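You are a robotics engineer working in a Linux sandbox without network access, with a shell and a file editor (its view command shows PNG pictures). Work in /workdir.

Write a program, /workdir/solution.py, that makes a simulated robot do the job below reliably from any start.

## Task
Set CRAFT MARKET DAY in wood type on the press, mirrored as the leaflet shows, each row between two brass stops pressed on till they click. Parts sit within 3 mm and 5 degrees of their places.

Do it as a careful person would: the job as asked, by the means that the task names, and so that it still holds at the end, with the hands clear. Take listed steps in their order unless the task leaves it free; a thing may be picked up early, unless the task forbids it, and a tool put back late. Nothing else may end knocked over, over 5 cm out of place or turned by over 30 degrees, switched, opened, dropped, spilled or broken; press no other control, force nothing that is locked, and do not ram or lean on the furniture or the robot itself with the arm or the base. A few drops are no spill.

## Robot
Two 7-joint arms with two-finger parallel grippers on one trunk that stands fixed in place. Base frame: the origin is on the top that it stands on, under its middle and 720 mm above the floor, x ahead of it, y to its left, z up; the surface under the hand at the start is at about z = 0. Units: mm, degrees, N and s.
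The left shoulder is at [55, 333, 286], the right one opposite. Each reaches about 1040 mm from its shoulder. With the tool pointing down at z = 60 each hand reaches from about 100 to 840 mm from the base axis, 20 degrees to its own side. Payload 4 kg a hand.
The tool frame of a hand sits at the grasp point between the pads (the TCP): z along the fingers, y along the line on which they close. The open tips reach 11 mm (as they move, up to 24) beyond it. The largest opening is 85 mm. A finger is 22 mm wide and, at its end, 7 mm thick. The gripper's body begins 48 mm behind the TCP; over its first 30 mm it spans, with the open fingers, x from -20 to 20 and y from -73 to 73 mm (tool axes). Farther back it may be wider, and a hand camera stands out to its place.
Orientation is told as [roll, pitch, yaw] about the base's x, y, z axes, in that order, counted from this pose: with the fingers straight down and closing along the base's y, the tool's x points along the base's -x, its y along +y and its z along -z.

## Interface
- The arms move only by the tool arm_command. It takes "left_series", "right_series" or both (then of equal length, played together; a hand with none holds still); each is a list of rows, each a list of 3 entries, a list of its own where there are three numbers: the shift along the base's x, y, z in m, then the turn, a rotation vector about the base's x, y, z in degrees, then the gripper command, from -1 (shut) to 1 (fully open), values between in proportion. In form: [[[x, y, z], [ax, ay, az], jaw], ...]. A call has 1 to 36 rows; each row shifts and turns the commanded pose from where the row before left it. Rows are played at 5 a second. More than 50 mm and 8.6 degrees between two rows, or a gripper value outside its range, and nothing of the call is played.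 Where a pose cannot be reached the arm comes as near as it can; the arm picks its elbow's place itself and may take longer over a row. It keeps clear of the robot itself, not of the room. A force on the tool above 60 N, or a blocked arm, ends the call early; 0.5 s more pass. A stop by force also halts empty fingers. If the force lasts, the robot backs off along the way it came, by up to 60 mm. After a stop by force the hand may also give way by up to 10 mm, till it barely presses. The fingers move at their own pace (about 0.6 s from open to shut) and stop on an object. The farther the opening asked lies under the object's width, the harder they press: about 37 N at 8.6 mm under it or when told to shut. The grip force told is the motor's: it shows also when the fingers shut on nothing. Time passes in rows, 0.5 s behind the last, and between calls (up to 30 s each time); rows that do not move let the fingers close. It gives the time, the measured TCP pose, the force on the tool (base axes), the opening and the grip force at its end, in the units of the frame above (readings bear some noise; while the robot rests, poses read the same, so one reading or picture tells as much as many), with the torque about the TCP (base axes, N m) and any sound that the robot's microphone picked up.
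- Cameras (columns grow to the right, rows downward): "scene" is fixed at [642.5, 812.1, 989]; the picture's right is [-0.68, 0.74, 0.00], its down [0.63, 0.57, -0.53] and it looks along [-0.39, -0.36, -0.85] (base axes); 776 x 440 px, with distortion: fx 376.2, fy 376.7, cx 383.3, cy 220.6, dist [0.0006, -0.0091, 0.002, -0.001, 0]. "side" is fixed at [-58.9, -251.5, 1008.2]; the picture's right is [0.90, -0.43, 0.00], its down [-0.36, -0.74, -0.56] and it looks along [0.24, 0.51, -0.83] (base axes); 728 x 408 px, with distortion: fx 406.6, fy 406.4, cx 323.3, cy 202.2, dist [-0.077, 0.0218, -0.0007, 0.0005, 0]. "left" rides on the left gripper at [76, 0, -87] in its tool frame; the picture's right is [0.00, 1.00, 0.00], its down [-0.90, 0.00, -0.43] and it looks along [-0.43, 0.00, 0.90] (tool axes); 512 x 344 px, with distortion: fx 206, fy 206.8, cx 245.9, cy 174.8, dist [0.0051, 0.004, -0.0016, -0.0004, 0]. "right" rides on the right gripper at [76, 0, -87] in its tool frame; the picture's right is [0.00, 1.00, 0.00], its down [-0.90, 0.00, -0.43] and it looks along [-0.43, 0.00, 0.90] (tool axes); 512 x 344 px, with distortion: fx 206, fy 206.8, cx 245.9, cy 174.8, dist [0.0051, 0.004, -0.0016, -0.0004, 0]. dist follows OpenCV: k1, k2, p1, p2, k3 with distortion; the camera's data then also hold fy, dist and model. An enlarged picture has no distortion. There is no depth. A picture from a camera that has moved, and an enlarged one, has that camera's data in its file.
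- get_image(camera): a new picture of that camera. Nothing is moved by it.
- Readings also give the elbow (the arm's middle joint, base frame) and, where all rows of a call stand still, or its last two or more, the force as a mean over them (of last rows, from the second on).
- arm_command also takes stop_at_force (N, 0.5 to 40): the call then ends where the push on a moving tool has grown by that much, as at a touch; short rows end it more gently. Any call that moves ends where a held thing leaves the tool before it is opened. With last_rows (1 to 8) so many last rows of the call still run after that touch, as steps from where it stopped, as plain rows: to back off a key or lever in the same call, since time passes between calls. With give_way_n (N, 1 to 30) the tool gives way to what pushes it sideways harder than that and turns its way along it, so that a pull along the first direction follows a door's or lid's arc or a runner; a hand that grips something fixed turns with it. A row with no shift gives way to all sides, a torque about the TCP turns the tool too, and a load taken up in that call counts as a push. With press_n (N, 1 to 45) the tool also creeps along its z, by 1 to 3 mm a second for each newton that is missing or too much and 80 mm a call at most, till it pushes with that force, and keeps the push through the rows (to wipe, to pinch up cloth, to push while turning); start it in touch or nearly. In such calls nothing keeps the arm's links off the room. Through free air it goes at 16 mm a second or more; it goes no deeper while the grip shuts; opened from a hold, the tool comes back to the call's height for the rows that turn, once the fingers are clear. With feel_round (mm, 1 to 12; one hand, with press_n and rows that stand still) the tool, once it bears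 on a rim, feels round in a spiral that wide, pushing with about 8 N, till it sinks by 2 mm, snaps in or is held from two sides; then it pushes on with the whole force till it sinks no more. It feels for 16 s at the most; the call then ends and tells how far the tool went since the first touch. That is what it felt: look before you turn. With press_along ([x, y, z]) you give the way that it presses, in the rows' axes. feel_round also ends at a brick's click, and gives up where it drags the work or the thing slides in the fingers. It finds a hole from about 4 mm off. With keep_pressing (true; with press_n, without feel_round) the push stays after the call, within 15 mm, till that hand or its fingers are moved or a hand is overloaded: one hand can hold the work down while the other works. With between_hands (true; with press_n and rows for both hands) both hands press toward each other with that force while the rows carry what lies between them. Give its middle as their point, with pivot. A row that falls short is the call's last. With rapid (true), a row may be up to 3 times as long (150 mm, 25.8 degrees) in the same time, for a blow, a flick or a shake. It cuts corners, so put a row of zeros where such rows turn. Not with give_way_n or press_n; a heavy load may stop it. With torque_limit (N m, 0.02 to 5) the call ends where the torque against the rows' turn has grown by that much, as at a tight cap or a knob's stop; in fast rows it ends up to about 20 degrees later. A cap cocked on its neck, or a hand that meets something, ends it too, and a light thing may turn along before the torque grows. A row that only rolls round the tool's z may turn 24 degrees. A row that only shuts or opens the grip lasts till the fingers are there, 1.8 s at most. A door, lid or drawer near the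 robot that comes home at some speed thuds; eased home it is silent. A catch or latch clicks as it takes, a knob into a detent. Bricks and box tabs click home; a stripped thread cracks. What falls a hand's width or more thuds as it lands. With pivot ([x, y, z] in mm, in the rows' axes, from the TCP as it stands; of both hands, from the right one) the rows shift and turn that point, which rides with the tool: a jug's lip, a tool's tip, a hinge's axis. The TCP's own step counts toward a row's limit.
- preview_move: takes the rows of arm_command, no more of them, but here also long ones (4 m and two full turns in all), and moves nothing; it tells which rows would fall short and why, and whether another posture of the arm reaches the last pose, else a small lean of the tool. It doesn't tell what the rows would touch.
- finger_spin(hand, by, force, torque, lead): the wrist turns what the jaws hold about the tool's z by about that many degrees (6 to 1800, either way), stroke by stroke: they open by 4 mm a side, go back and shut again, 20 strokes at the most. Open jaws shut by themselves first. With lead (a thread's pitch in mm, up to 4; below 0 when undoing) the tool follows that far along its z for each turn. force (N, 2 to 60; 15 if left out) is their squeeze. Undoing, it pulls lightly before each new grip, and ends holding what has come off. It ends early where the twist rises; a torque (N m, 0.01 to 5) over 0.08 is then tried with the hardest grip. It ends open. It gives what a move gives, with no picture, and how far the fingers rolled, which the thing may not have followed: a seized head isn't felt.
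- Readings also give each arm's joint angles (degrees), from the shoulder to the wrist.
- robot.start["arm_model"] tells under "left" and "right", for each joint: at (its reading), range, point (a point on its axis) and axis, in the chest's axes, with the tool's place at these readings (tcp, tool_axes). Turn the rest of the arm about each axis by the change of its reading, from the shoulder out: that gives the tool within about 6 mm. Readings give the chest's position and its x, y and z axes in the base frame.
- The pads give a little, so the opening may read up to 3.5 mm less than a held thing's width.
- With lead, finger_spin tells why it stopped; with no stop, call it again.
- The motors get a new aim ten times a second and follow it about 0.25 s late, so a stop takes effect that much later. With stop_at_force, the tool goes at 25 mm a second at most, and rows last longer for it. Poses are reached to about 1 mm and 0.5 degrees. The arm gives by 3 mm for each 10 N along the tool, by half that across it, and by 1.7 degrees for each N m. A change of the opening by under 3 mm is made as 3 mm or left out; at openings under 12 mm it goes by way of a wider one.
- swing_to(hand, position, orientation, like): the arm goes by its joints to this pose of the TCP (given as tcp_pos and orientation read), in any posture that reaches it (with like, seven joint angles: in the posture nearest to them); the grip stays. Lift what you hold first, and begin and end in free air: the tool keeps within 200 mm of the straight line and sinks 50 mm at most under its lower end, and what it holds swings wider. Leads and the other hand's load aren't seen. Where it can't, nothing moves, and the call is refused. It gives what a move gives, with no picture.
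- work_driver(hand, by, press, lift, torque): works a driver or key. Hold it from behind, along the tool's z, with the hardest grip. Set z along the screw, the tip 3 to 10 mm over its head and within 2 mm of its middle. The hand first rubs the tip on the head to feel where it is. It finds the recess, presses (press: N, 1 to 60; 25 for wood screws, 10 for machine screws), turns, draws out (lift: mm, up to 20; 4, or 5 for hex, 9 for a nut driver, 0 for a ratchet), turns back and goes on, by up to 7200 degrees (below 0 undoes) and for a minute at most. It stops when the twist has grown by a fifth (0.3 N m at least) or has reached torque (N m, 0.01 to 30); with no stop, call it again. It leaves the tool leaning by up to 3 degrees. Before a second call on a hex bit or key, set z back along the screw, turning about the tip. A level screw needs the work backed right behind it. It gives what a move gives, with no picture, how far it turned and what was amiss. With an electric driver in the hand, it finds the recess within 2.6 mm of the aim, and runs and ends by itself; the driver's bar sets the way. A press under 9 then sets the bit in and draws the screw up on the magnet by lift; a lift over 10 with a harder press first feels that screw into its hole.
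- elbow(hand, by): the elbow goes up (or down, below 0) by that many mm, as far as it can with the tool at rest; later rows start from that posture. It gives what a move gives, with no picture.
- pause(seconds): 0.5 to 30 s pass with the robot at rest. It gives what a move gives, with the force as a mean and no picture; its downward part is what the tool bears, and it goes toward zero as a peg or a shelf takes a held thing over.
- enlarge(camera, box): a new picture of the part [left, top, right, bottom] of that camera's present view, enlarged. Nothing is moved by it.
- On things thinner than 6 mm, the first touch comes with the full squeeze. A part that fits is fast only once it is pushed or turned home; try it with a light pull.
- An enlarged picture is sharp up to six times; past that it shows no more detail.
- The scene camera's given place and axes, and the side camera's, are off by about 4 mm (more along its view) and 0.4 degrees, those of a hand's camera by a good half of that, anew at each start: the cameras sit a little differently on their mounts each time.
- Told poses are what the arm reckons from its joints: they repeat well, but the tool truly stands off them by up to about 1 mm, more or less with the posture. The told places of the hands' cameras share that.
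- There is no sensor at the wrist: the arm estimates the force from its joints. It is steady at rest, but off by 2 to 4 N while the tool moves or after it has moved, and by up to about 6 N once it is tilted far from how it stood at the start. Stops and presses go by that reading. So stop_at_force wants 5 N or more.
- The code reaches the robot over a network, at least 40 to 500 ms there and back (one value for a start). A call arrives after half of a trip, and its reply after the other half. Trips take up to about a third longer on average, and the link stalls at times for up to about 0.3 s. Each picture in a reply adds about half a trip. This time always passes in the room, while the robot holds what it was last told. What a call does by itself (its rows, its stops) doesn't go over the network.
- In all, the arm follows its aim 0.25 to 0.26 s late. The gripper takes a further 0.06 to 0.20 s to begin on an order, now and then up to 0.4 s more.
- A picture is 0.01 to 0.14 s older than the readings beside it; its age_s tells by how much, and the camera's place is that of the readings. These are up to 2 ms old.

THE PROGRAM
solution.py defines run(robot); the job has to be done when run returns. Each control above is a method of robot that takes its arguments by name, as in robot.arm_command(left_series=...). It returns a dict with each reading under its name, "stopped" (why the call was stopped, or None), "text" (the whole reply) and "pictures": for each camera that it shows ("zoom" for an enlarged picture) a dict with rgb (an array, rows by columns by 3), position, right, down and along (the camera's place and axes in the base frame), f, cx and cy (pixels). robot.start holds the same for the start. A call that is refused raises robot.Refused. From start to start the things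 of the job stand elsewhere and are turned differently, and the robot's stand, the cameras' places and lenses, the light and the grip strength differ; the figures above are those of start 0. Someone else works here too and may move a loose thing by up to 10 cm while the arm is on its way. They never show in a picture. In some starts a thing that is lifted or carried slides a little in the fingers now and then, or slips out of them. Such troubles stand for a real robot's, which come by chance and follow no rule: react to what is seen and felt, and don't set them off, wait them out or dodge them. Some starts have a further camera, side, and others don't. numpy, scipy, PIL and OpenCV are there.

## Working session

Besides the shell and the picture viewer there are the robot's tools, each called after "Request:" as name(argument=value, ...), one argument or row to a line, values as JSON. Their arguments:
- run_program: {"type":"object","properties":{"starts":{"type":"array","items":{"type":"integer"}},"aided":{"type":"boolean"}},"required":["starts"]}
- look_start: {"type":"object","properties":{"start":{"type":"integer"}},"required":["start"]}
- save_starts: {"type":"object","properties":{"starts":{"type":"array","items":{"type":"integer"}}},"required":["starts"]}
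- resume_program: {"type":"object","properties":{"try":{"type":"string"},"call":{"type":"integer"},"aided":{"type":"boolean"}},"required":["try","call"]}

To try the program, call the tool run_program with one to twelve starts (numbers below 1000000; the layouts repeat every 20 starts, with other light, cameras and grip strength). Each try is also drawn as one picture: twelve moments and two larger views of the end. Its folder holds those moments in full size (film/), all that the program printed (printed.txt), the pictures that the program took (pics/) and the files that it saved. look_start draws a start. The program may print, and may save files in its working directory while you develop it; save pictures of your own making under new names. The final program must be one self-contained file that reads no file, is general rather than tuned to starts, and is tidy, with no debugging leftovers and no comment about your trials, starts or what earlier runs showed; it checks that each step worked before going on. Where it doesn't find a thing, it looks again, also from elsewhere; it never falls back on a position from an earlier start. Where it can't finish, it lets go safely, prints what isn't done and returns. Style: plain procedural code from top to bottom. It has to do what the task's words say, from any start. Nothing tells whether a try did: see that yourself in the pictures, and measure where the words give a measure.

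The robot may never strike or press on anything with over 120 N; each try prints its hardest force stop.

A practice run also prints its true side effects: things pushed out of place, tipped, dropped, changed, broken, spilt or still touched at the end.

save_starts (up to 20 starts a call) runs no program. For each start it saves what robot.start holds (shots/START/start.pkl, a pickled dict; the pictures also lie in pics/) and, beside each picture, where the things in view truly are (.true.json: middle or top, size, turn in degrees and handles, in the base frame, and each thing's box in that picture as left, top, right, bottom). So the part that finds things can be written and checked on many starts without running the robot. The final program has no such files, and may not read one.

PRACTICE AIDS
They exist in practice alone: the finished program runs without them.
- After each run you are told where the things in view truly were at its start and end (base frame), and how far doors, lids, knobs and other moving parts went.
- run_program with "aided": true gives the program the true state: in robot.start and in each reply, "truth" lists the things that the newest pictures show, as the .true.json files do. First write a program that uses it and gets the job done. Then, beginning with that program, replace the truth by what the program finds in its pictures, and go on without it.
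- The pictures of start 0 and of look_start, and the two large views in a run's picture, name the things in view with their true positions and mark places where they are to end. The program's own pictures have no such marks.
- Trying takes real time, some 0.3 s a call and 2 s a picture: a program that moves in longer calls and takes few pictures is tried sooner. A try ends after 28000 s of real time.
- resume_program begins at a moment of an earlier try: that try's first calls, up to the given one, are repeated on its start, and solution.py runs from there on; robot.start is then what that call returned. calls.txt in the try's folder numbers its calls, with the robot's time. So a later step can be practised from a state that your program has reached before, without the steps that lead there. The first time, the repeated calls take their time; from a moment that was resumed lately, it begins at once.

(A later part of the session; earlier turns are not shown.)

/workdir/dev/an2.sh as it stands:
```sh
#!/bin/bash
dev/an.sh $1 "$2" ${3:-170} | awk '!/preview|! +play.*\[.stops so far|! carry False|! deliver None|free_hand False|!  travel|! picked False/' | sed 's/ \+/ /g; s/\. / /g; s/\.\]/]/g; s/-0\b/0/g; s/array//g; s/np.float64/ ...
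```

```bash
cd /workdir && ls && cat build.sh && wc -l src/*.py && ./build.sh dev/hooks.py && wc -l solution.py && cat dev/hooks.py
```

```text
__pycache__
build.sh
dev
pics
runs
shots
solution.py
src
src_017
src_018
src_019
src_023
src_024
src_034
src_035
start0
#!/bin/bash
cd /workdir; cat src/s*.py "$@" > solution.py; python3 -m py_compile solution.py && wc -l solution.py
   201 src/s1_base.py
   236 src/s2_fit.py
   212 src/s3_find.py
   127 src/s3b_any.py
   298 src/s4_plan.py
   108 src/s5_move.py
   124 src/s6_prep.py
   191 src/s7_track.py
   235 src/s8_grip.py
   323 src/s9_hand.py
   138 src/sa_main.py
  2193 total
2298 solution.py
2298 solution.py


import pickle as _pk, time as _tm, traceback as _tb
np.set_printoptions(precision=2,suppress=True,linewidth=200)
_LOG=open('log.txt','a',buffering=1);_PICS=[];_J=[None];_T0=_tm.time()
def log(*a):
    j=_J[0];print(f"[{j.now['clock'] if j else 0:6.1f} {_tm.time()-_T0:4.0f} p{len(_PICS)}]",*a,file=_LOG)
def _wrap(name,after,before=None):
    f=globals()[name]
    def g(*a,**k):
        if before: before(*a,**k)
        r=f(*a,**k);after(r,*a,**k);return r
    globals()[name]=g
_LAST=[None];_REF=[np.eye(4)];_FITLOG=[False]
def _newjob(r,robot):
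    _J[0]=r;e=robot.enlarge
    def enlarge(**k): _LAST[0]=e(**k);return _LAST[0]
    robot.enlarge=enlarge;el=robot.elbow;sw=robot.swing_to
    def elbow(**k):
        h=k['hand'];a=r.now;b=el(**k);log('    elbow',k,a[h+'_elbow'],b[h+'_elbow'],b['stopped']);return b
    def swing_to(**k): log('!swing',k);return sw(**k)
    pa=robot.pause
    def pause(**k):
        a=r.now;b=pa(**k);log('! play SLIP',r.held and (r.held.kind,_pp(r,tool_now(r,r.held.hand)),a[r.held.hand+'_gripper_width'],b[r.held.hand+'_gripper_width']));return b
    robot.elbow=elbow;robot.swing_to=swing_to;robot.pause=pause
_wrap('new_job',_newjob)
def _look(r,job,hand,*a,**k):
    shot=dict(_LAST[0]['pictures']['zoom'])
    _PICS.append(dict(shot=shot,hand=hand,mount=job.mount[hand].copy(),balance=job.balance[hand].copy(),opening=opening_now(job,hand),press=job.press.copy(),truth=_LAST[0].get('truth'),leaflet=job.leaflet,
        placed=[(p.kind,p.pose.copy()) for p in job.placed],loose=[(p.kind,p.pose.copy()) for p in job.loose],fits=[]));r.index=len(_PICS)-1
_wrap('look',_look)
import warnings;warnings.simplefilter('ignore')
def _pp(job,pose): return coords_of(inv(job.press)@pose).round()
def _play(r,job,hand,rows,**k):
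    n=job.now;extra=[l[:150] for l in n['text'].split('\n') if not l.startswith(("left","right","clock","chest","stops so far","hardest press"))]
    d=(inv(job.press)[:3,:3]@(tool_now(job,hand)-_REF[0])[:3,3])
    if k: log('    play',hand,{a:b for a,b in k.items() if a!='press_along'},d,n[hand+'_ft_force'],n[hand+'_gripper_width'],[e[:60] for e in extra])
    elif not r or extra: log('!   play',hand,_pp(job,tool_now(job,hand)),n[hand+'_ft_force'],n[hand+'_gripper_width'],extra)
_wrap('play',_play)
_wrap('travel',lambda r,job,hand,goal,*a,**k:log('   travel' if r else '!  travel',hand,_pp(job,goal),r,np.round(job.now[hand+'_joint angles']),k.get('climb','')))
def can_follow(job,hand,waypoints):
    reply=job.robot.preview_move(**{hand+"_series":rows_through(job,hand,steps_along(waypoints,400,60))})
    ok="fall short" not in reply["text"]
    if not ok: log('!   preview',hand,waypoints.round().astype(int).tolist(),reply['text'][:200].replace('\n',' '))
    return ok
_fit=fit
def fit(pics,pose,edges_of,*a,**k):
    r=_fit(pics,pose,edges_of,*a,**k);pic=pics[0]
    if _FITLOG[0]:
        if _FITLOG[0] is True: log('    fit',six_of(inv(pose)@r[0]),round(r[1],2))
        if hasattr(pic,'index'): _PICS[pic.index]['fits'].append((r[0],edges_of(pic,r[0])))
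    return r
def _logged(name):
    f=globals()[name]
    def g(*a,**k):
        _FITLOG[0]=True
        try: return f(*a,**k)
        finally: _FITLOG[0]=False
    globals()[name]=g
_logged('sight');_logged('in_place')
_fh=find_held
def find_held(pic,kind,e):
    _FITLOG[0]=False;r=_fh(pic,kind,e);_FITLOG[0]=True;log('    held',six_of(inv(e)@r[0]),round(r[1],2));_PICS[pic.index]['fits'].append((r[0],part_edges(kind)(pic,r[0])));return r
def _state(job):
    st={k:v for k,v in vars(job).items() if k not in('robot','views','lens')};st['now']={k:v for k,v in job.now.items() if k not in('pictures','truth')};return st
def _plan(r,job,kind,goal):
    if r is None: log('!plan None',kind);_pk.dump(_state(job),open('stuck.pkl','wb'));return
    _REF[0]=r.start@r.grip
    log(' plan' if r.final else '!plan relay',kind,r.hand,round(r.cost,2),r.span,coords_of(r.grip).round(),_pp(job,r.start@r.grip),_pp(job,r.end@r.grip))
_wrap('choose_plan',_plan)
_wrap('work_on',lambda *a:None,lambda job,step:log('STEP',step.name))
def _resc(r,job,part):
    log('!stray',part.kind,six_of(inv(job.press)@part.pose).round(),'lean',round(lean_of(part.pose)),'low',round(lowest(part.kind,part.pose),1));_plan(r,job,part.kind,None)
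_wrap('rescue_plan',_resc)
_ANY=[]
def _any(r,pics,known,things,kinds,spot):
    log('!match_any',kinds,apply(inv(_J[0].press),spot).round(),[p.index for p in pics],r and (r.kind,(r.pose@middle_of(r.kind))[:3,3].round(1),round(lean_of(r.pose)),round(r.share,2)))
    _ANY.append(([p.index for p in pics],known,kinds,spot,r));_pk.dump(_ANY,open('any.pkl','wb'))
    if r:
        for p in pics: _PICS[p.index]['fits'].append((r.pose,stray_edges(r.kind)(p,r.pose)))
_wrap('match_anyhow',_any)
def _again(r,job,pic,part):
    log('  again' if r else '! again',part.kind,r and six_of(inv(part.pose)@r.pose))
    if r: _PICS[pic.index]['fits'].append((r.pose,stray_edges(r.kind)(pic,r.pose)))
_wrap('see_again',_again)
_wrap('clearing_plan',lambda r,job,p:log('! clearing',r and r.kind))
_wrap('examine',lambda *a:None,lambda job,spot:log('! examine',apply(inv(job.press),spot)[:2].round()))
_wrap('take_back',lambda r,job,part:log('! take_back',part.name))
_wrap('pick_up',lambda r,job,p:log('  picked' if r else '! picked',r,opening_now(job,p.hand),six_of(p.in_hand@p.grip)))
def _sight(r,job,p):
    if r is None: log('! sight failed')
    else: _REF[0]=r@inv(p.in_hand);d=six_of(p.in_hand@p.grip);log('! slid' if norm(d[:3])>4 or norm(d[3:])>4 else '  sight',six_of(inv(p.end)@r),'in hand',d)
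_wrap('sight',_sight)
for _n in('seat_letter','seat_stop','deliver','press_home','lay_down','carry','can_deliver'): _wrap(_n,lambda r,*a,_n=_n,**k:(r is None or r is False or r is np.False_) and log('! '+_n,r))
_wrap('in_place',lambda r,job,pic,part:log('  in_place',part.kind,r,six_of(inv(part.goal)@part.pose)))
_wrap('scan',lambda r,job,t,*d,**k:log(' scan',apply(inv(job.press),t).round(),r is not None,missing(job),len(job.loose),[apply(inv(job.press),h)[:2].round().tolist() for h in job.hints]))
_wrap('doubt',lambda *a:None,lambda job,p:log('! doubt',p.kind))
_wrap('free_hand',lambda *a:None,lambda job:job.held and log('! free_hand',is_holding(job,job.held),_pp(job,tool_now(job,job.held.hand))))
_wrap('get_ready',lambda r,job:_pk.dump(_state(job),open('job.pkl','wb')))
_run=run
def run(robot):
    try: _run(robot)
    except Exception: print(_tb.format_exc());log('!',_tb.format_exc())
    log('END');_pk.dump(_PICS,open('pics.pkl','wb'))
_wrap('drag_out',lambda r,job,p:log('! drag_out',p.kind,r))
```

Request:
run_program(
  starts=[100,101,102,103,104,105,106,107,111,116,118,113],
)

```text
start 100: the program ran to its end; ended at 866 s after 692 calls; force stops 0; side effects: none; picture: runs/039_start100/film.png
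truly, at the start (base frame, mm): wooden letter c middle [113.0, 768.0, 12.0], turned -91.0 degrees; wooden letter r middle [326.0, -112.0, 12.0], turned 138.0 degrees; wooden letter a middle [372.0, 698.0, 12.0], turned -90.0 degrees; wooden letter f middle [232.0, -120.0, 12.0], turned -146.0 degrees; wooden letter t middle [231.0, 716.0, 12.0], turned -67.0 degrees; wooden letter m middle [186.0, -16.0, 12.0], turned -87.0 degrees; wooden letter a middle [293.0, 801.0, 12.0], turned -82.0 degrees; wooden letter r middle [303.0, -41.0, 12.0], turned -77.0 degrees; wooden letter k middle [215.0, 644.0, 12.0], turned 3.0 degrees; wooden letter e middle [477.0, 111.0, 12.0], turned -82.0 degrees; wooden letter t middle [297.0, 674.0, 12.0], turned 170.0 degrees; wooden letter d middle [225.0, 72.0, 12.0], turned -134.0 degrees; wooden letter a middle [77.0, 94.0, 12.0], turned -131.0 degrees; wooden letter y middle [124.0, 633.0, 12.0], turned 23.0 degrees; brass stop middle [141.0, 131.0, 7.0], turned -114.0 degrees; brass stop middle [281.0, 151.0, 7.0], turned -92.0 degrees
truly, at the end (base frame, mm): wooden letter c middle [362.0, 286.0, 32.0], turned -90.0 degrees; wooden letter r middle [362.0, 318.0, 32.0], turned -90.0 degrees; wooden letter a middle [362.0, 355.0, 32.0], turned -90.0 degrees; wooden letter f middle [362.0, 387.0, 32.0], turned -90.0 degrees; wooden letter t middle [290.0, 441.0, 32.0], turned -90.0 degrees; wooden letter m middle [290.0, 267.0, 32.0], turned -90.0 degrees; wooden letter a middle [218.0, 347.0, 32.0], turned -90.0 degrees; wooden letter r middle [290.0, 346.0, 32.0], turned -90.0 degrees; wooden letter k middle [290.0, 381.0, 32.0], turned -90.0 degrees; wooden letter e middle [290.0, 413.0, 32.0], turned -90.0 degrees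; wooden letter t middle [362.0, 414.0, 32.0], turned -90.0 degrees; wooden letter d middle [218.0, 309.0, 32.0], turned -90.0 degrees; wooden letter a middle [290.0, 309.0, 32.0], turned -90.0 degrees; wooden letter y middle [218.0, 387.0, 32.0], turned -90.0 degrees; brass stop middle [218.0, 281.0, 32.0], turned -127.0 degrees; brass stop middle [290.0, 233.0, 32.0], turned -106.0 degrees

start 101: the program ran to its end; ended at 989 s after 710 calls; force stops 0; side effects: none; picture: runs/039_start101/film.png
truly, at the start (base frame, mm): wooden letter c middle [31.0, 657.0, 12.0], turned -109.0 degrees; wooden letter r middle [241.0, -167.0, 12.0], turned -57.0 degrees; wooden letter a middle [309.0, 669.0, 12.0], turned -62.0 degrees; wooden letter f middle [115.0, -161.0, 12.0], turned -93.0 degrees; wooden letter t middle [31.0, 565.0, 12.0], turned -101.0 degrees; wooden letter m middle [72.0, -93.0, 12.0], turned -65.0 degrees; wooden letter a middle [326.0, 753.0, 12.0], turned -90.0 degrees; wooden letter r middle [297.0, -90.0, 12.0], turned 156.0 degrees; wooden letter k middle [230.0, 693.0, 12.0], turned -70.0 degrees; wooden letter e middle [446.0, 66.0, 12.0], turned -129.0 degrees; wooden letter t middle [312.0, 589.0, 12.0], turned -127.0 degrees; wooden letter d middle [214.0, -9.0, 12.0], turned -83.0 degrees; wooden letter a middle [107.0, 38.0, 12.0], turned -97.0 degrees; wooden letter y middle [131.0, 607.0, 12.0], turned -85.0 degrees; brass stop middle [179.0, 82.0, 7.0], turned -104.0 degrees; brass stop middle [226.0, 93.0, 7.0], turned -93.0 degrees
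truly, at the end (base frame, mm): wooden letter c middle [312.0, 235.0, 32.0], turned -90.0 degrees; wooden letter r middle [240.0, 296.0, 32.0], turned -90.0 degrees; wooden letter a middle [312.0, 304.0, 32.0], turned -90.0 degrees; wooden letter f middle [312.0, 337.0, 32.0], turned -90.0 degrees; wooden letter t middle [240.0, 392.0, 32.0], turned -89.0 degrees; wooden letter m middle [240.0, 216.0, 32.0], turned -90.0 degrees; wooden letter a middle [168.0, 296.0, 32.0], turned -90.0 degrees; wooden letter r middle [312.0, 268.0, 32.0], turned -90.0 degrees; wooden letter k middle [240.0, 331.0, 32.0], turned -90.0 degrees; wooden letter e middle [240.0, 363.0, 32.0], turned -90.0 degrees; wooden letter t middle [312.0, 364.0, 32.0], turned -90.0 degrees; wooden letter d middle [168.0, 259.0, 32.0], turned -90.0 degrees; wooden letter a middle [240.0, 260.0, 32.0], turned -90.0 degrees; wooden letter y middle [168.0, 336.0, 32.0], turned -90.0 degrees; brass stop middle [168.0, 231.0, 32.0], turned 165.0 degrees; brass stop middle [240.0, 183.0, 32.0], turned -153.0 degrees

start 102: the program ran to its end; ended at 888 s after 732 calls; force stops 0; side effects: none; picture: runs/039_start102/film.png
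truly, at the start (base frame, mm): wooden letter c middle [91.0, 731.0, 12.0], turned 137.0 degrees; wooden letter r middle [373.0, -133.0, 12.0], turned -91.0 degrees; wooden letter a middle [359.0, 608.0, 12.0], turned -83.0 degrees; wooden letter f middle [235.0, -93.0, 12.0], turned -118.0 degrees; wooden letter t middle [91.0, 614.0, 12.0], turned -70.0 degrees; wooden letter m middle [119.0, 52.0, 12.0], turned -90.0 degrees; wooden letter a middle [319.0, 799.0, 12.0], turned -103.0 degrees; wooden letter r middle [258.0, 2.0, 12.0], turned -25.0 degrees; wooden letter k middle [296.0, 716.0, 12.0], turned -125.0 degrees; wooden letter e middle [369.0, -9.0, 12.0], turned -58.0 degrees; wooden letter t middle [268.0, 635.0, 12.0], turned -90.0 degrees; wooden letter d middle [408.0, 117.0, 12.0], turned -70.0 degrees; wooden letter a middle [194.0, 76.0, 12.0], turned -107.0 degrees; wooden letter y middle [193.0, 624.0, 12.0], turned -57.0 degrees; brass stop middle [136.0, 146.0, 7.0], turned -147.0 degrees; brass stop middle [260.0, 118.0, 7.0], turned -83.0 degrees
truly, at the end (base frame, mm): wooden letter c middle [362.0, 285.0, 32.0], turned -90.0 degrees; wooden letter r middle [290.0, 345.0, 32.0], turned -90.0 degrees; wooden letter a middle [362.0, 354.0, 32.0], turned -90.0 degrees; wooden letter f middle [362.0, 387.0, 32.0], turned -90.0 degrees; wooden letter t middle [362.0, 415.0, 32.0], turned -90.0 degrees; wooden letter m middle [290.0, 266.0, 32.0], turned -90.0 degrees; wooden letter a middle [218.0, 346.0, 32.0], turned -90.0 degrees; wooden letter r middle [362.0, 318.0, 32.0], turned -90.0 degrees; wooden letter k middle [290.0, 380.0, 32.0], turned -90.0 degrees; wooden letter e middle [290.0, 413.0, 32.0], turned -90.0 degrees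; wooden letter t middle [290.0, 442.0, 32.0], turned -90.0 degrees; wooden letter d middle [218.0, 309.0, 32.0], turned -90.0 degrees; wooden letter a middle [290.0, 309.0, 32.0], turned -90.0 degrees; wooden letter y middle [218.0, 386.0, 32.0], turned -90.0 degrees; brass stop middle [218.0, 282.0, 32.0], turned 139.0 degrees; brass stop middle [362.0, 260.0, 32.0], turned -27.0 degrees

start 103: the program ran to its end; ended at 1031 s after 720 calls; force stops 0; side effects: none; picture: runs/039_start103/film.png
truly, at the start (base frame, mm): wooden letter c middle [187.0, 831.0, 12.0], turned 133.0 degrees; wooden letter r middle [415.0, -60.0, 12.0], turned -89.0 degrees; wooden letter a middle [363.0, 664.0, 12.0], turned -93.0 degrees; wooden letter f middle [341.0, -124.0, 12.0], turned -124.0 degrees; wooden letter t middle [220.0, 704.0, 12.0], turned -59.0 degrees; wooden letter m middle [95.0, 77.0, 12.0], turned -106.0 degrees; wooden letter a middle [390.0, 795.0, 12.0], turned -99.0 degrees; wooden letter r middle [274.0, -30.0, 12.0], turned -69.0 degrees; wooden letter k middle [299.0, 763.0, 12.0], turned -101.0 degrees; wooden letter e middle [420.0, 56.0, 12.0], turned -123.0 degrees; wooden letter t middle [256.0, 636.0, 12.0], turned -67.0 degrees; wooden letter d middle [197.0, 115.0, 12.0], turned -108.0 degrees; wooden letter a middle [199.0, 51.0, 12.0], turned -102.0 degrees; wooden letter y middle [126.0, 565.0, 12.0], turned -110.0 degrees; brass stop middle [132.0, 193.0, 7.0], turned -87.0 degrees; brass stop middle [289.0, 149.0, 7.0], turned -83.0 degrees
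truly, at the end (base frame, mm): wooden letter c middle [362.0, 285.0, 32.0], turned -90.0 degrees; wooden letter r middle [362.0, 318.0, 32.0], turned -90.0 degrees; wooden letter a middle [362.0, 354.0, 32.0], turned -90.0 degrees; wooden letter f middle [362.0, 387.0, 32.0], turned -90.0 degrees; wooden letter t middle [290.0, 442.0, 32.0], turned -90.0 degrees; wooden letter m middle [290.0, 266.0, 32.0], turned -90.0 degrees; wooden letter a middle [218.0, 346.0, 32.0], turned -90.0 degrees; wooden letter r middle [290.0, 345.0, 32.0], turned -91.0 degrees; wooden letter k middle [290.0, 381.0, 32.0], turned -90.0 degrees; wooden letter e middle [290.0, 413.0, 32.0], turned -90.0 degrees; wooden letter t middle [362.0, 414.0, 32.0], turned -90.0 degrees; wooden letter d middle [218.0, 309.0, 32.0], turned -90.0 degrees; wooden letter a middle [290.0, 309.0, 32.0], turned -90.0 degrees; wooden letter y middle [218.0, 386.0, 32.0], turned -90.0 degrees; brass stop middle [362.0, 260.0, 32.0], turned -177.0 degrees; brass stop middle [290.0, 233.0, 32.0], turned -114.0 degrees

start 104: the program ran to its end; ended at 1035 s after 825 calls; force stops 0; side effects: none; picture: runs/039_start104/film.png
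truly, at the start (base frame, mm): wooden letter c middle [61.0, 766.0, 12.0], turned -161.0 degrees; wooden letter r middle [366.0, -29.0, 12.0], turned -68.0 degrees; wooden letter a middle [371.0, 670.0, 12.0], turned -106.0 degrees; wooden letter f middle [229.0, -57.0, 12.0], turned -60.0 degrees; wooden letter t middle [249.0, 702.0, 12.0], turned 127.0 degrees; wooden letter m middle [122.0, -41.0, 12.0], turned -66.0 degrees; wooden letter a middle [256.0, 811.0, 12.0], turned 43.0 degrees; wooden letter r middle [242.0, 45.0, 12.0], turned -167.0 degrees; wooden letter k middle [346.0, 734.0, 12.0], turned -80.0 degrees; wooden letter e middle [426.0, 40.0, 12.0], turned 15.0 degrees; wooden letter t middle [211.0, 637.0, 12.0], turned -95.0 degrees; wooden letter d middle [405.0, 116.0, 12.0], turned -74.0 degrees; wooden letter a middle [119.0, 64.0, 12.0], turned 119.0 degrees; wooden letter y middle [101.0, 615.0, 12.0], turned -95.0 degrees; brass stop middle [179.0, 124.0, 7.0], turned -74.0 degrees; brass stop middle [276.0, 109.0, 7.0], turned -122.0 degrees
truly, at the end (base frame, mm): wooden letter c middle [362.0, 285.0, 32.0], turned -90.0 degrees; wooden letter r middle [362.0, 317.0, 32.0], turned -90.0 degrees; wooden letter a middle [218.0, 346.0, 32.0], turned -90.0 degrees; wooden letter f middle [362.0, 386.0, 32.0], turned -90.0 degrees; wooden letter t middle [362.0, 413.0, 32.0], turned -90.0 degrees; wooden letter m middle [290.0, 266.0, 32.0], turned -90.0 degrees; wooden letter a middle [362.0, 353.0, 32.0], turned -90.0 degrees; wooden letter r middle [290.0, 345.0, 32.0], turned -90.0 degrees; wooden letter k middle [290.0, 380.0, 32.0], turned -90.0 degrees; wooden letter e middle [290.0, 412.0, 32.0], turned -90.0 degrees;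 wooden letter t middle [290.0, 441.0, 32.0], turned -90.0 degrees; wooden letter d middle [218.0, 309.0, 32.0], turned -90.0 degrees; wooden letter a middle [290.0, 308.0, 32.0], turned -90.0 degrees; wooden letter y middle [218.0, 386.0, 32.0], turned -90.0 degrees; brass stop middle [290.0, 233.0, 32.0], turned -134.0 degrees; brass stop middle [362.0, 260.0, 32.0], turned -62.0 degrees

start 105: the program ran to its end; ended at 1006 s after 775 calls; force stops 0; side effects: none; picture: runs/039_start105/film.png
truly, at the start (base frame, mm): wooden letter c middle [174.0, 763.0, 12.0], turned -53.0 degrees; wooden letter r middle [306.0, -113.0, 12.0], turned -40.0 degrees; wooden letter a middle [377.0, 640.0, 12.0], turned -110.0 degrees; wooden letter f middle [223.0, -198.0, 12.0], turned -73.0 degrees; wooden letter t middle [54.0, 654.0, 12.0], turned -95.0 degrees; wooden letter m middle [134.0, -60.0, 12.0], turned -101.0 degrees; wooden letter a middle [266.0, 772.0, 12.0], turned -54.0 degrees; wooden letter r middle [224.0, -109.0, 12.0], turned -111.0 degrees; wooden letter k middle [274.0, 697.0, 12.0], turned -66.0 degrees; wooden letter e middle [413.0, -5.0, 12.0], turned -80.0 degrees; wooden letter t middle [156.0, 582.0, 12.0], turned -72.0 degrees; wooden letter d middle [247.0, 31.0, 12.0], turned -109.0 degrees; wooden letter a middle [126.0, 4.0, 12.0], turned -85.0 degrees; wooden letter y middle [17.0, 531.0, 12.0], turned -86.0 degrees; brass stop middle [144.0, 68.0, 7.0], turned -156.0 degrees; brass stop middle [211.0, 92.0, 7.0], turned -80.0 degrees
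truly, at the end (base frame, mm): wooden letter c middle [312.0, 235.0, 32.0], turned -90.0 degrees; wooden letter r middle [312.0, 267.0, 32.0], turned -90.0 degrees; wooden letter a middle [168.0, 296.0, 32.0], turned -90.0 degrees; wooden letter f middle [312.0, 336.0, 32.0], turned -90.0 degrees; wooden letter t middle [240.0, 391.0, 32.0], turned -90.0 degrees; wooden letter m middle [240.0, 216.0, 32.0], turned -90.0 degrees; wooden letter a middle [312.0, 303.0, 32.0], turned -90.0 degrees; wooden letter r middle [240.0, 294.0, 32.0], turned -90.0 degrees; wooden letter k middle [240.0, 329.0, 32.0], turned -90.0 degrees; wooden letter e middle [240.0, 363.0, 32.0], turned -90.0 degrees; wooden letter t middle [312.0, 364.0, 32.0], turned -90.0 degrees; wooden letter d middle [168.0, 259.0, 32.0], turned -90.0 degrees; wooden letter a middle [240.0, 258.0, 32.0], turned -90.0 degrees; wooden letter y middle [168.0, 336.0, 32.0], turned -90.0 degrees; brass stop middle [168.0, 231.0, 32.0], turned 113.0 degrees; brass stop middle [240.0, 183.0, 32.0], turned -154.0 degrees

start 106: the program ran to its end; ended at 1150 s after 766 calls; force stops 0; side effects: none; picture: runs/039_start106/film.png
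truly, at the start (base frame, mm): wooden letter c middle [184.0, 101.0, 12.0], turned -78.0 degrees; wooden letter r middle [332.0, -833.0, 12.0], turned -90.0 degrees; wooden letter a middle [361.0, -16.0, 12.0], turned -67.0 degrees; wooden letter f middle [200.0, -856.0, 12.0], turned -106.0 degrees; wooden letter t middle [241.0, 5.0, 12.0], turned -109.0 degrees; wooden letter m middle [124.0, -716.0, 12.0], turned -63.0 degrees; wooden letter a middle [292.0, 135.0, 12.0], turned -87.0 degrees; wooden letter r middle [242.0, -736.0, 12.0], turned -117.0 degrees; wooden letter k middle [213.0, -52.0, 12.0], turned -89.0 degrees; wooden letter e middle [319.0, -655.0, 12.0], turned -103.0 degrees; wooden letter t middle [325.0, -130.0, 12.0], turned -80.0 degrees; wooden letter d middle [391.0, -603.0, 12.0], turned -95.0 degrees; wooden letter a middle [110.0, -617.0, 12.0], turned -97.0 degrees; wooden letter y middle [101.0, -192.0, 12.0], turned -60.0 degrees; brass stop middle [120.0, -565.0, 7.0], turned -105.0 degrees; brass stop middle [224.0, -582.0, 7.0], turned -78.0 degrees
truly, at the end (base frame, mm): wooden letter c middle [362.0, -415.0, 32.0], turned -90.0 degrees; wooden letter r middle [290.0, -355.0, 32.0], turned -90.0 degrees; wooden letter a middle [362.0, -346.0, 32.0], turned -90.0 degrees; wooden letter f middle [362.0, -314.0, 32.0], turned -90.0 degrees; wooden letter t middle [290.0, -258.0, 32.0], turned -90.0 degrees; wooden letter m middle [290.0, -435.0, 32.0], turned -90.0 degrees; wooden letter a middle [218.0, -354.0, 32.0], turned -90.0 degrees; wooden letter r middle [362.0, -382.0, 32.0], turned -90.0 degrees; wooden letter k middle [290.0, -319.0, 32.0], turned -90.0 degrees; wooden letter e middle [290.0, -287.0, 32.0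], turned -90.0 degrees; wooden letter t middle [362.0, -287.0, 32.0], turned -90.0 degrees; wooden letter d middle [218.0, -391.0, 32.0], turned -90.0 degrees; wooden letter a middle [290.0, -392.0, 32.0], turned -90.0 degrees; wooden letter y middle [218.0, -313.0, 32.0], turned -90.0 degrees; brass stop middle [218.0, -282.0, 32.0], turned 136.0 degrees; brass stop middle [290.0, -467.0, 32.0], turned -168.0 degrees

start 107: the program ran to its end; ended at 1289 s after 837 calls; force stops 0; side effects: none; picture: runs/039_start107/film.png
truly, at the start (base frame, mm): wooden letter c middle [278.0, 792.0, 12.0], turned -35.0 degrees; wooden letter r middle [252.0, -179.0, 12.0], turned -93.0 degrees; wooden letter a middle [331.0, 519.0, 12.0], turned -69.0 degrees; wooden letter f middle [234.0, -45.0, 12.0], turned -65.0 degrees; wooden letter t middle [175.0, 673.0, 12.0], turned -116.0 degrees; wooden letter m middle [143.0, -72.0, 12.0], turned -74.0 degrees; wooden letter a middle [328.0, 668.0, 12.0], turned -93.0 degrees; wooden letter r middle [347.0, -116.0, 12.0], turned -102.0 degrees; wooden letter k middle [251.0, 685.0, 12.0], turned -100.0 degrees; wooden letter e middle [383.0, -13.0, 12.0], turned -58.0 degrees; wooden letter t middle [168.0, 585.0, 12.0], turned -73.0 degrees; wooden letter d middle [201.0, 40.0, 12.0], turned -88.0 degrees; wooden letter a middle [98.0, 58.0, 12.0], turned -92.0 degrees; wooden letter y middle [77.0, 601.0, 12.0], turned -97.0 degrees; brass stop middle [78.0, 110.0, 7.0], turned -81.0 degrees; brass stop middle [256.0, 68.0, 7.0], turned -88.0 degrees
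truly, at the end (base frame, mm): wooden letter c middle [312.0, 235.0, 32.0], turned -89.0 degrees; wooden letter r middle [240.0, 294.0, 32.0], turned -90.0 degrees; wooden letter a middle [240.0, 258.0, 32.0], turned -90.0 degrees; wooden letter f middle [312.0, 336.0, 32.0], turned -90.0 degrees; wooden letter t middle [240.0, 391.0, 32.0], turned -90.0 degrees; wooden letter m middle [240.0, 215.0, 32.0], turned -90.0 degrees; wooden letter a middle [168.0, 296.0, 32.0], turned -90.0 degrees; wooden letter r middle [312.0, 267.0, 32.0], turned -89.0 degrees; wooden letter k middle [240.0, 329.0, 32.0], turned -90.0 degrees; wooden letter e middle [240.0, 363.0, 32.0], turned -90.0 degrees; wooden letter t middle [312.0, 364.0, 32.0], turned -90.0 degrees; wooden letter d middle [168.0, 259.0, 32.0], turned -90.0 degrees; wooden letter a middle [312.0, 303.0, 32.0], turned -89.0 degrees; wooden letter y middle [168.0, 336.0, 32.0], turned -90.0 degrees; brass stop middle [168.0, 231.0, 32.0], turned -80.0 degrees; brass stop middle [312.0, 210.0, 32.0], turned -27.0 degrees

start 111: the program ran to its end; ended at 1020 s after 713 calls; force stops 0; side effects: none; picture: runs/039_start111/film.png
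truly, at the start (base frame, mm): wooden letter c middle [155.0, 824.0, 12.0], turned 132.0 degrees; wooden letter r middle [340.0, -120.0, 12.0], turned -99.0 degrees; wooden letter a middle [413.0, 583.0, 12.0], turned -79.0 degrees; wooden letter f middle [144.0, -75.0, 12.0], turned -91.0 degrees; wooden letter t middle [238.0, 746.0, 12.0], turned -120.0 degrees; wooden letter m middle [139.0, -4.0, 12.0], turned -103.0 degrees; wooden letter a middle [330.0, 810.0, 12.0], turned -89.0 degrees; wooden letter r middle [315.0, -60.0, 12.0], turned -88.0 degrees; wooden letter k middle [398.0, 725.0, 12.0], turned -104.0 degrees; wooden letter e middle [447.0, 94.0, 12.0], turned -83.0 degrees; wooden letter t middle [317.0, 657.0, 12.0], turned -116.0 degrees; wooden letter d middle [218.0, 33.0, 12.0], turned -11.0 degrees; wooden letter a middle [271.0, 136.0, 12.0], turned -101.0 degrees; wooden letter y middle [90.0, 617.0, 12.0], turned -58.0 degrees; brass stop middle [159.0, 122.0, 7.0], turned -102.0 degrees; brass stop middle [385.0, 85.0, 7.0], turned 43.0 degrees
truly, at the end (base frame, mm): wooden letter c middle [362.0, 285.0, 32.0], turned -90.0 degrees; wooden letter r middle [362.0, 318.0, 32.0], turned -90.0 degrees; wooden letter a middle [362.0, 354.0, 32.0], turned -90.0 degrees; wooden letter f middle [362.0, 387.0, 32.0], turned -90.0 degrees; wooden letter t middle [290.0, 442.0, 32.0], turned -90.0 degrees; wooden letter m middle [290.0, 265.0, 32.0], turned -90.0 degrees; wooden letter a middle [218.0, 347.0, 32.0], turned -90.0 degrees; wooden letter r middle [290.0, 345.0, 32.0], turned -90.0 degrees; wooden letter k middle [290.0, 381.0, 32.0], turned -90.0 degrees; wooden letter e middle [290.0, 414.0, 32.0], turned -90.0 degrees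; wooden letter t middle [362.0, 415.0, 32.0], turned -90.0 degrees; wooden letter d middle [218.0, 309.0, 32.0], turned -90.0 degrees; wooden letter a middle [290.0, 309.0, 32.0], turned -90.0 degrees; wooden letter y middle [218.0, 387.0, 32.0], turned -90.0 degrees; brass stop middle [218.0, 281.0, 32.0], turned -116.0 degrees; brass stop middle [290.0, 233.0, 32.0], turned 57.0 degrees

start 116: the program ran to its end; ended at 1260 s after 1031 calls; force stops 0; side effects: none; picture: runs/039_start116/film.png
truly, at the start (base frame, mm): wooden letter c middle [686.0, 187.0, 12.0], turned 170.0 degrees; wooden letter r middle [-122.0, -30.0, 12.0], turned -143.0 degrees; wooden letter a middle [655.0, -56.0, 12.0], turned -121.0 degrees; wooden letter f middle [-84.0, 136.0, 12.0], turned 178.0 degrees; wooden letter t middle [777.0, 17.0, 12.0], turned -171.0 degrees; wooden letter m middle [88.0, 155.0, 12.0], turned 171.0 degrees; wooden letter a middle [816.0, -69.0, 12.0], turned -177.0 degrees; wooden letter r middle [-12.0, 120.0, 12.0], turned -157.0 degrees; wooden letter k middle [739.0, -69.0, 12.0], turned 48.0 degrees; wooden letter e middle [78.0, -185.0, 12.0], turned 168.0 degrees; wooden letter t middle [669.0, 78.0, 12.0], turned -175.0 degrees; wooden letter d middle [96.0, -5.0, 12.0], turned 138.0 degrees; wooden letter a middle [71.0, 80.0, 12.0], turned -51.0 degrees; wooden letter y middle [594.0, 199.0, 12.0], turned 179.0 degrees; brass stop middle [166.0, 167.0, 7.0], turned -164.0 degrees; brass stop middle [150.0, 51.0, 7.0], turned 180.0 degrees
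truly, at the end (base frame, mm): wooden letter c middle [286.0, -62.0, 32.0], turned 180.0 degrees; wooden letter r middle [344.0, 10.0, 32.0], turned 180.0 degrees; wooden letter a middle [356.0, -62.0, 32.0], turned 180.0 degrees; wooden letter f middle [388.0, -62.0, 32.0], turned 180.0 degrees; wooden letter t middle [442.0, 10.0, 32.0], turned 180.0 degrees; wooden letter m middle [266.0, 10.0, 32.0], turned 180.0 degrees; wooden letter a middle [346.0, 82.0, 32.0], turned -180.0 degrees; wooden letter r middle [318.0, -62.0, 32.0], turned 180.0 degrees; wooden letter k middle [380.0, 10.0, 32.0], turned -180.0 degrees; wooden letter e middle [414.0, 10.0, 32.0], turned 180.0 degrees; wooden letter t middle [415.0, -62.0, 32.0], turned 180.0 degrees; wooden letter d middle [309.0, 82.0, 32.0], turned -180.0 degrees; wooden letter a middle [308.0, 10.0, 32.0], turned 180.0 degrees; wooden letter y middle [387.0, 82.0, 32.0], turned 180.0 degrees; brass stop middle [281.0, 82.0, 32.0], turned 106.0 degrees; brass stop middle [233.0, 10.0, 32.0], turned 30.0 degrees

start 118: the program ran to its end; ended at 1713 s after 1302 calls; force stops 0; side effects: none; picture: runs/039_start118/film.png
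truly, at the start (base frame, mm): wooden letter c middle [817.0, 111.0, 12.0], turned 161.0 degrees; wooden letter r middle [-55.0, -101.0, 12.0], turned -163.0 degrees; wooden letter a middle [582.0, 19.0, 12.0], turned 176.0 degrees; wooden letter f middle [-123.0, 12.0, 12.0], turned 163.0 degrees; wooden letter t middle [745.0, 83.0, 12.0], turned -105.0 degrees; wooden letter m middle [-20.0, 187.0, 12.0], turned 165.0 degrees; wooden letter a middle [821.0, -61.0, 12.0], turned 161.0 degrees; wooden letter r middle [-33.0, 112.0, 12.0], turned 164.0 degrees; wooden letter k middle [753.0, 1.0, 12.0], turned 165.0 degrees; wooden letter e middle [40.0, -87.0, 12.0], turned 93.0 degrees; wooden letter t middle [593.0, 113.0, 12.0], turned -163.0 degrees; wooden letter d middle [126.0, -29.0, 12.0], turned 171.0 degrees; wooden letter a middle [62.0, 167.0, 12.0], turned -172.0 degrees; wooden letter y middle [633.0, 215.0, 12.0], turned 166.0 degrees; brass stop middle [138.0, 184.0, 7.0], turned 143.0 degrees; brass stop middle [140.0, -92.0, 7.0], turned -153.0 degrees
truly, at the end (base frame, mm): wooden letter c middle [286.0, -62.0, 32.0], turned 180.0 degrees; wooden letter r middle [346.0, 10.0, 32.0], turned -180.0 degrees; wooden letter a middle [354.0, -62.0, 32.0], turned 180.0 degrees; wooden letter f middle [387.0, -62.0, 32.0], turned 180.0 degrees; wooden letter t middle [442.0, 10.0, 32.0], turned 180.0 degrees; wooden letter m middle [267.0, 10.0, 32.0], turned -180.0 degrees; wooden letter a middle [347.0, 82.0, 32.0], turned -180.0 degrees; wooden letter r middle [318.0, -62.0, 32.0], turned 180.0 degrees; wooden letter k middle [381.0, 10.0, 32.0], turned -180.0 degrees; wooden letter e middle [414.0, 10.0, 32.0], turned -180.0 degrees;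 wooden letter t middle [415.0, -62.0, 32.0], turned 180.0 degrees; wooden letter d middle [309.0, 82.0, 32.0], turned -180.0 degrees; wooden letter a middle [310.0, 10.0, 32.0], turned 180.0 degrees; wooden letter y middle [387.0, 82.0, 32.0], turned 180.0 degrees; brass stop middle [260.0, -62.0, 32.0], turned -22.0 degrees; brass stop middle [233.0, 10.0, 32.0], turned 114.0 degrees

start 113: the program ran to its end; ended at 1152 s after 812 calls; force stops 0; side effects: none; picture: runs/039_start113/film.png
truly, at the start (base frame, mm): wooden letter c middle [164.0, 777.0, 12.0], turned -114.0 degrees; wooden letter r middle [277.0, -145.0, 12.0], turned -65.0 degrees; wooden letter a middle [387.0, 665.0, 12.0], turned -53.0 degrees; wooden letter f middle [156.0, -148.0, 12.0], turned -87.0 degrees; wooden letter t middle [209.0, 626.0, 12.0], turned -39.0 degrees; wooden letter m middle [180.0, -56.0, 12.0], turned -86.0 degrees; wooden letter a middle [362.0, 746.0, 12.0], turned -67.0 degrees; wooden letter r middle [302.0, -82.0, 12.0], turned -101.0 degrees; wooden letter k middle [298.0, 661.0, 12.0], turned -112.0 degrees; wooden letter e middle [437.0, -3.0, 12.0], turned -25.0 degrees; wooden letter t middle [260.0, 551.0, 12.0], turned -92.0 degrees; wooden letter d middle [252.0, 12.0, 12.0], turned -71.0 degrees; wooden letter a middle [112.0, 27.0, 12.0], turned -91.0 degrees; wooden letter y middle [84.0, 571.0, 12.0], turned -52.0 degrees; brass stop middle [123.0, 78.0, 7.0], turned -89.0 degrees; brass stop middle [268.0, 99.0, 7.0], turned -90.0 degrees
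truly, at the end (base frame, mm): wooden letter c middle [362.0, 236.0, 32.0], turned -90.0 degrees; wooden letter r middle [290.0, 295.0, 32.0], turned -90.0 degrees; wooden letter a middle [362.0, 304.0, 32.0], turned -90.0 degrees; wooden letter f middle [362.0, 336.0, 32.0], turned -90.0 degrees; wooden letter t middle [362.0, 364.0, 32.0], turned -90.0 degrees; wooden letter m middle [290.0, 216.0, 32.0], turned -90.0 degrees; wooden letter a middle [290.0, 258.0, 32.0], turned -90.0 degrees; wooden letter r middle [362.0, 268.0, 32.0], turned -90.0 degrees; wooden letter k middle [290.0, 331.0, 32.0], turned -90.0 degrees; wooden letter e middle [290.0, 363.0, 32.0], turned -90.0 degrees; wooden letter t middle [290.0, 392.0, 32.0], turned -90.0 degrees; wooden letter d middle [218.0, 260.0, 32.0], turned -90.0 degrees; wooden letter a middle [218.0, 297.0, 32.0], turned -90.0 degrees; wooden letter y middle [218.0, 337.0, 32.0], turned -90.0 degrees; brass stop middle [218.0, 231.0, 32.0], turned -165.0 degrees; brass stop middle [362.0, 210.0, 32.0], turned -61.0 degrees
```

```bash
cd /workdir && for d in runs/039_start*; do echo "== $d: $(cat $d/printed.txt | tr '\n' ' ' | cut -c1-200) | snaps $(grep -c snap $d/log.txt) | anomalies $(grep -c '\] *!' $d/log.txt)"; done; cat dev/an3.sh
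```

```text
== runs/039_start100:  | snaps 6 | anomalies 1
== runs/039_start101:  | snaps 6 | anomalies 1
== runs/039_start102:  | snaps 6 | anomalies 10
== runs/039_start103:  | snaps 6 | anomalies 5
== runs/039_start104:  | snaps 6 | anomalies 20
== runs/039_start105:  | snaps 6 | anomalies 4
== runs/039_start106:  | snaps 6 | anomalies 1
== runs/039_start107:  | snaps 6 | anomalies 19
== runs/039_start111:  | snaps 6 | anomalies 9
== runs/039_start113:  | snaps 6 | anomalies 24
== runs/039_start116:  | snaps 6 | anomalies 12
== runs/039_start118:  | snaps 6 | anomalies 70
#!/bin/bash
dev/an2.sh $1 "$2" ${3:-130} | awk '!/plan relay|examine|! again/' | sed 's/ p\([0-9]*\)\]/ \1]/; s/\[\([0-9]*\)\.[0-9] /[\1 /; s/match_any/any/; s/'"'"'//g'
```

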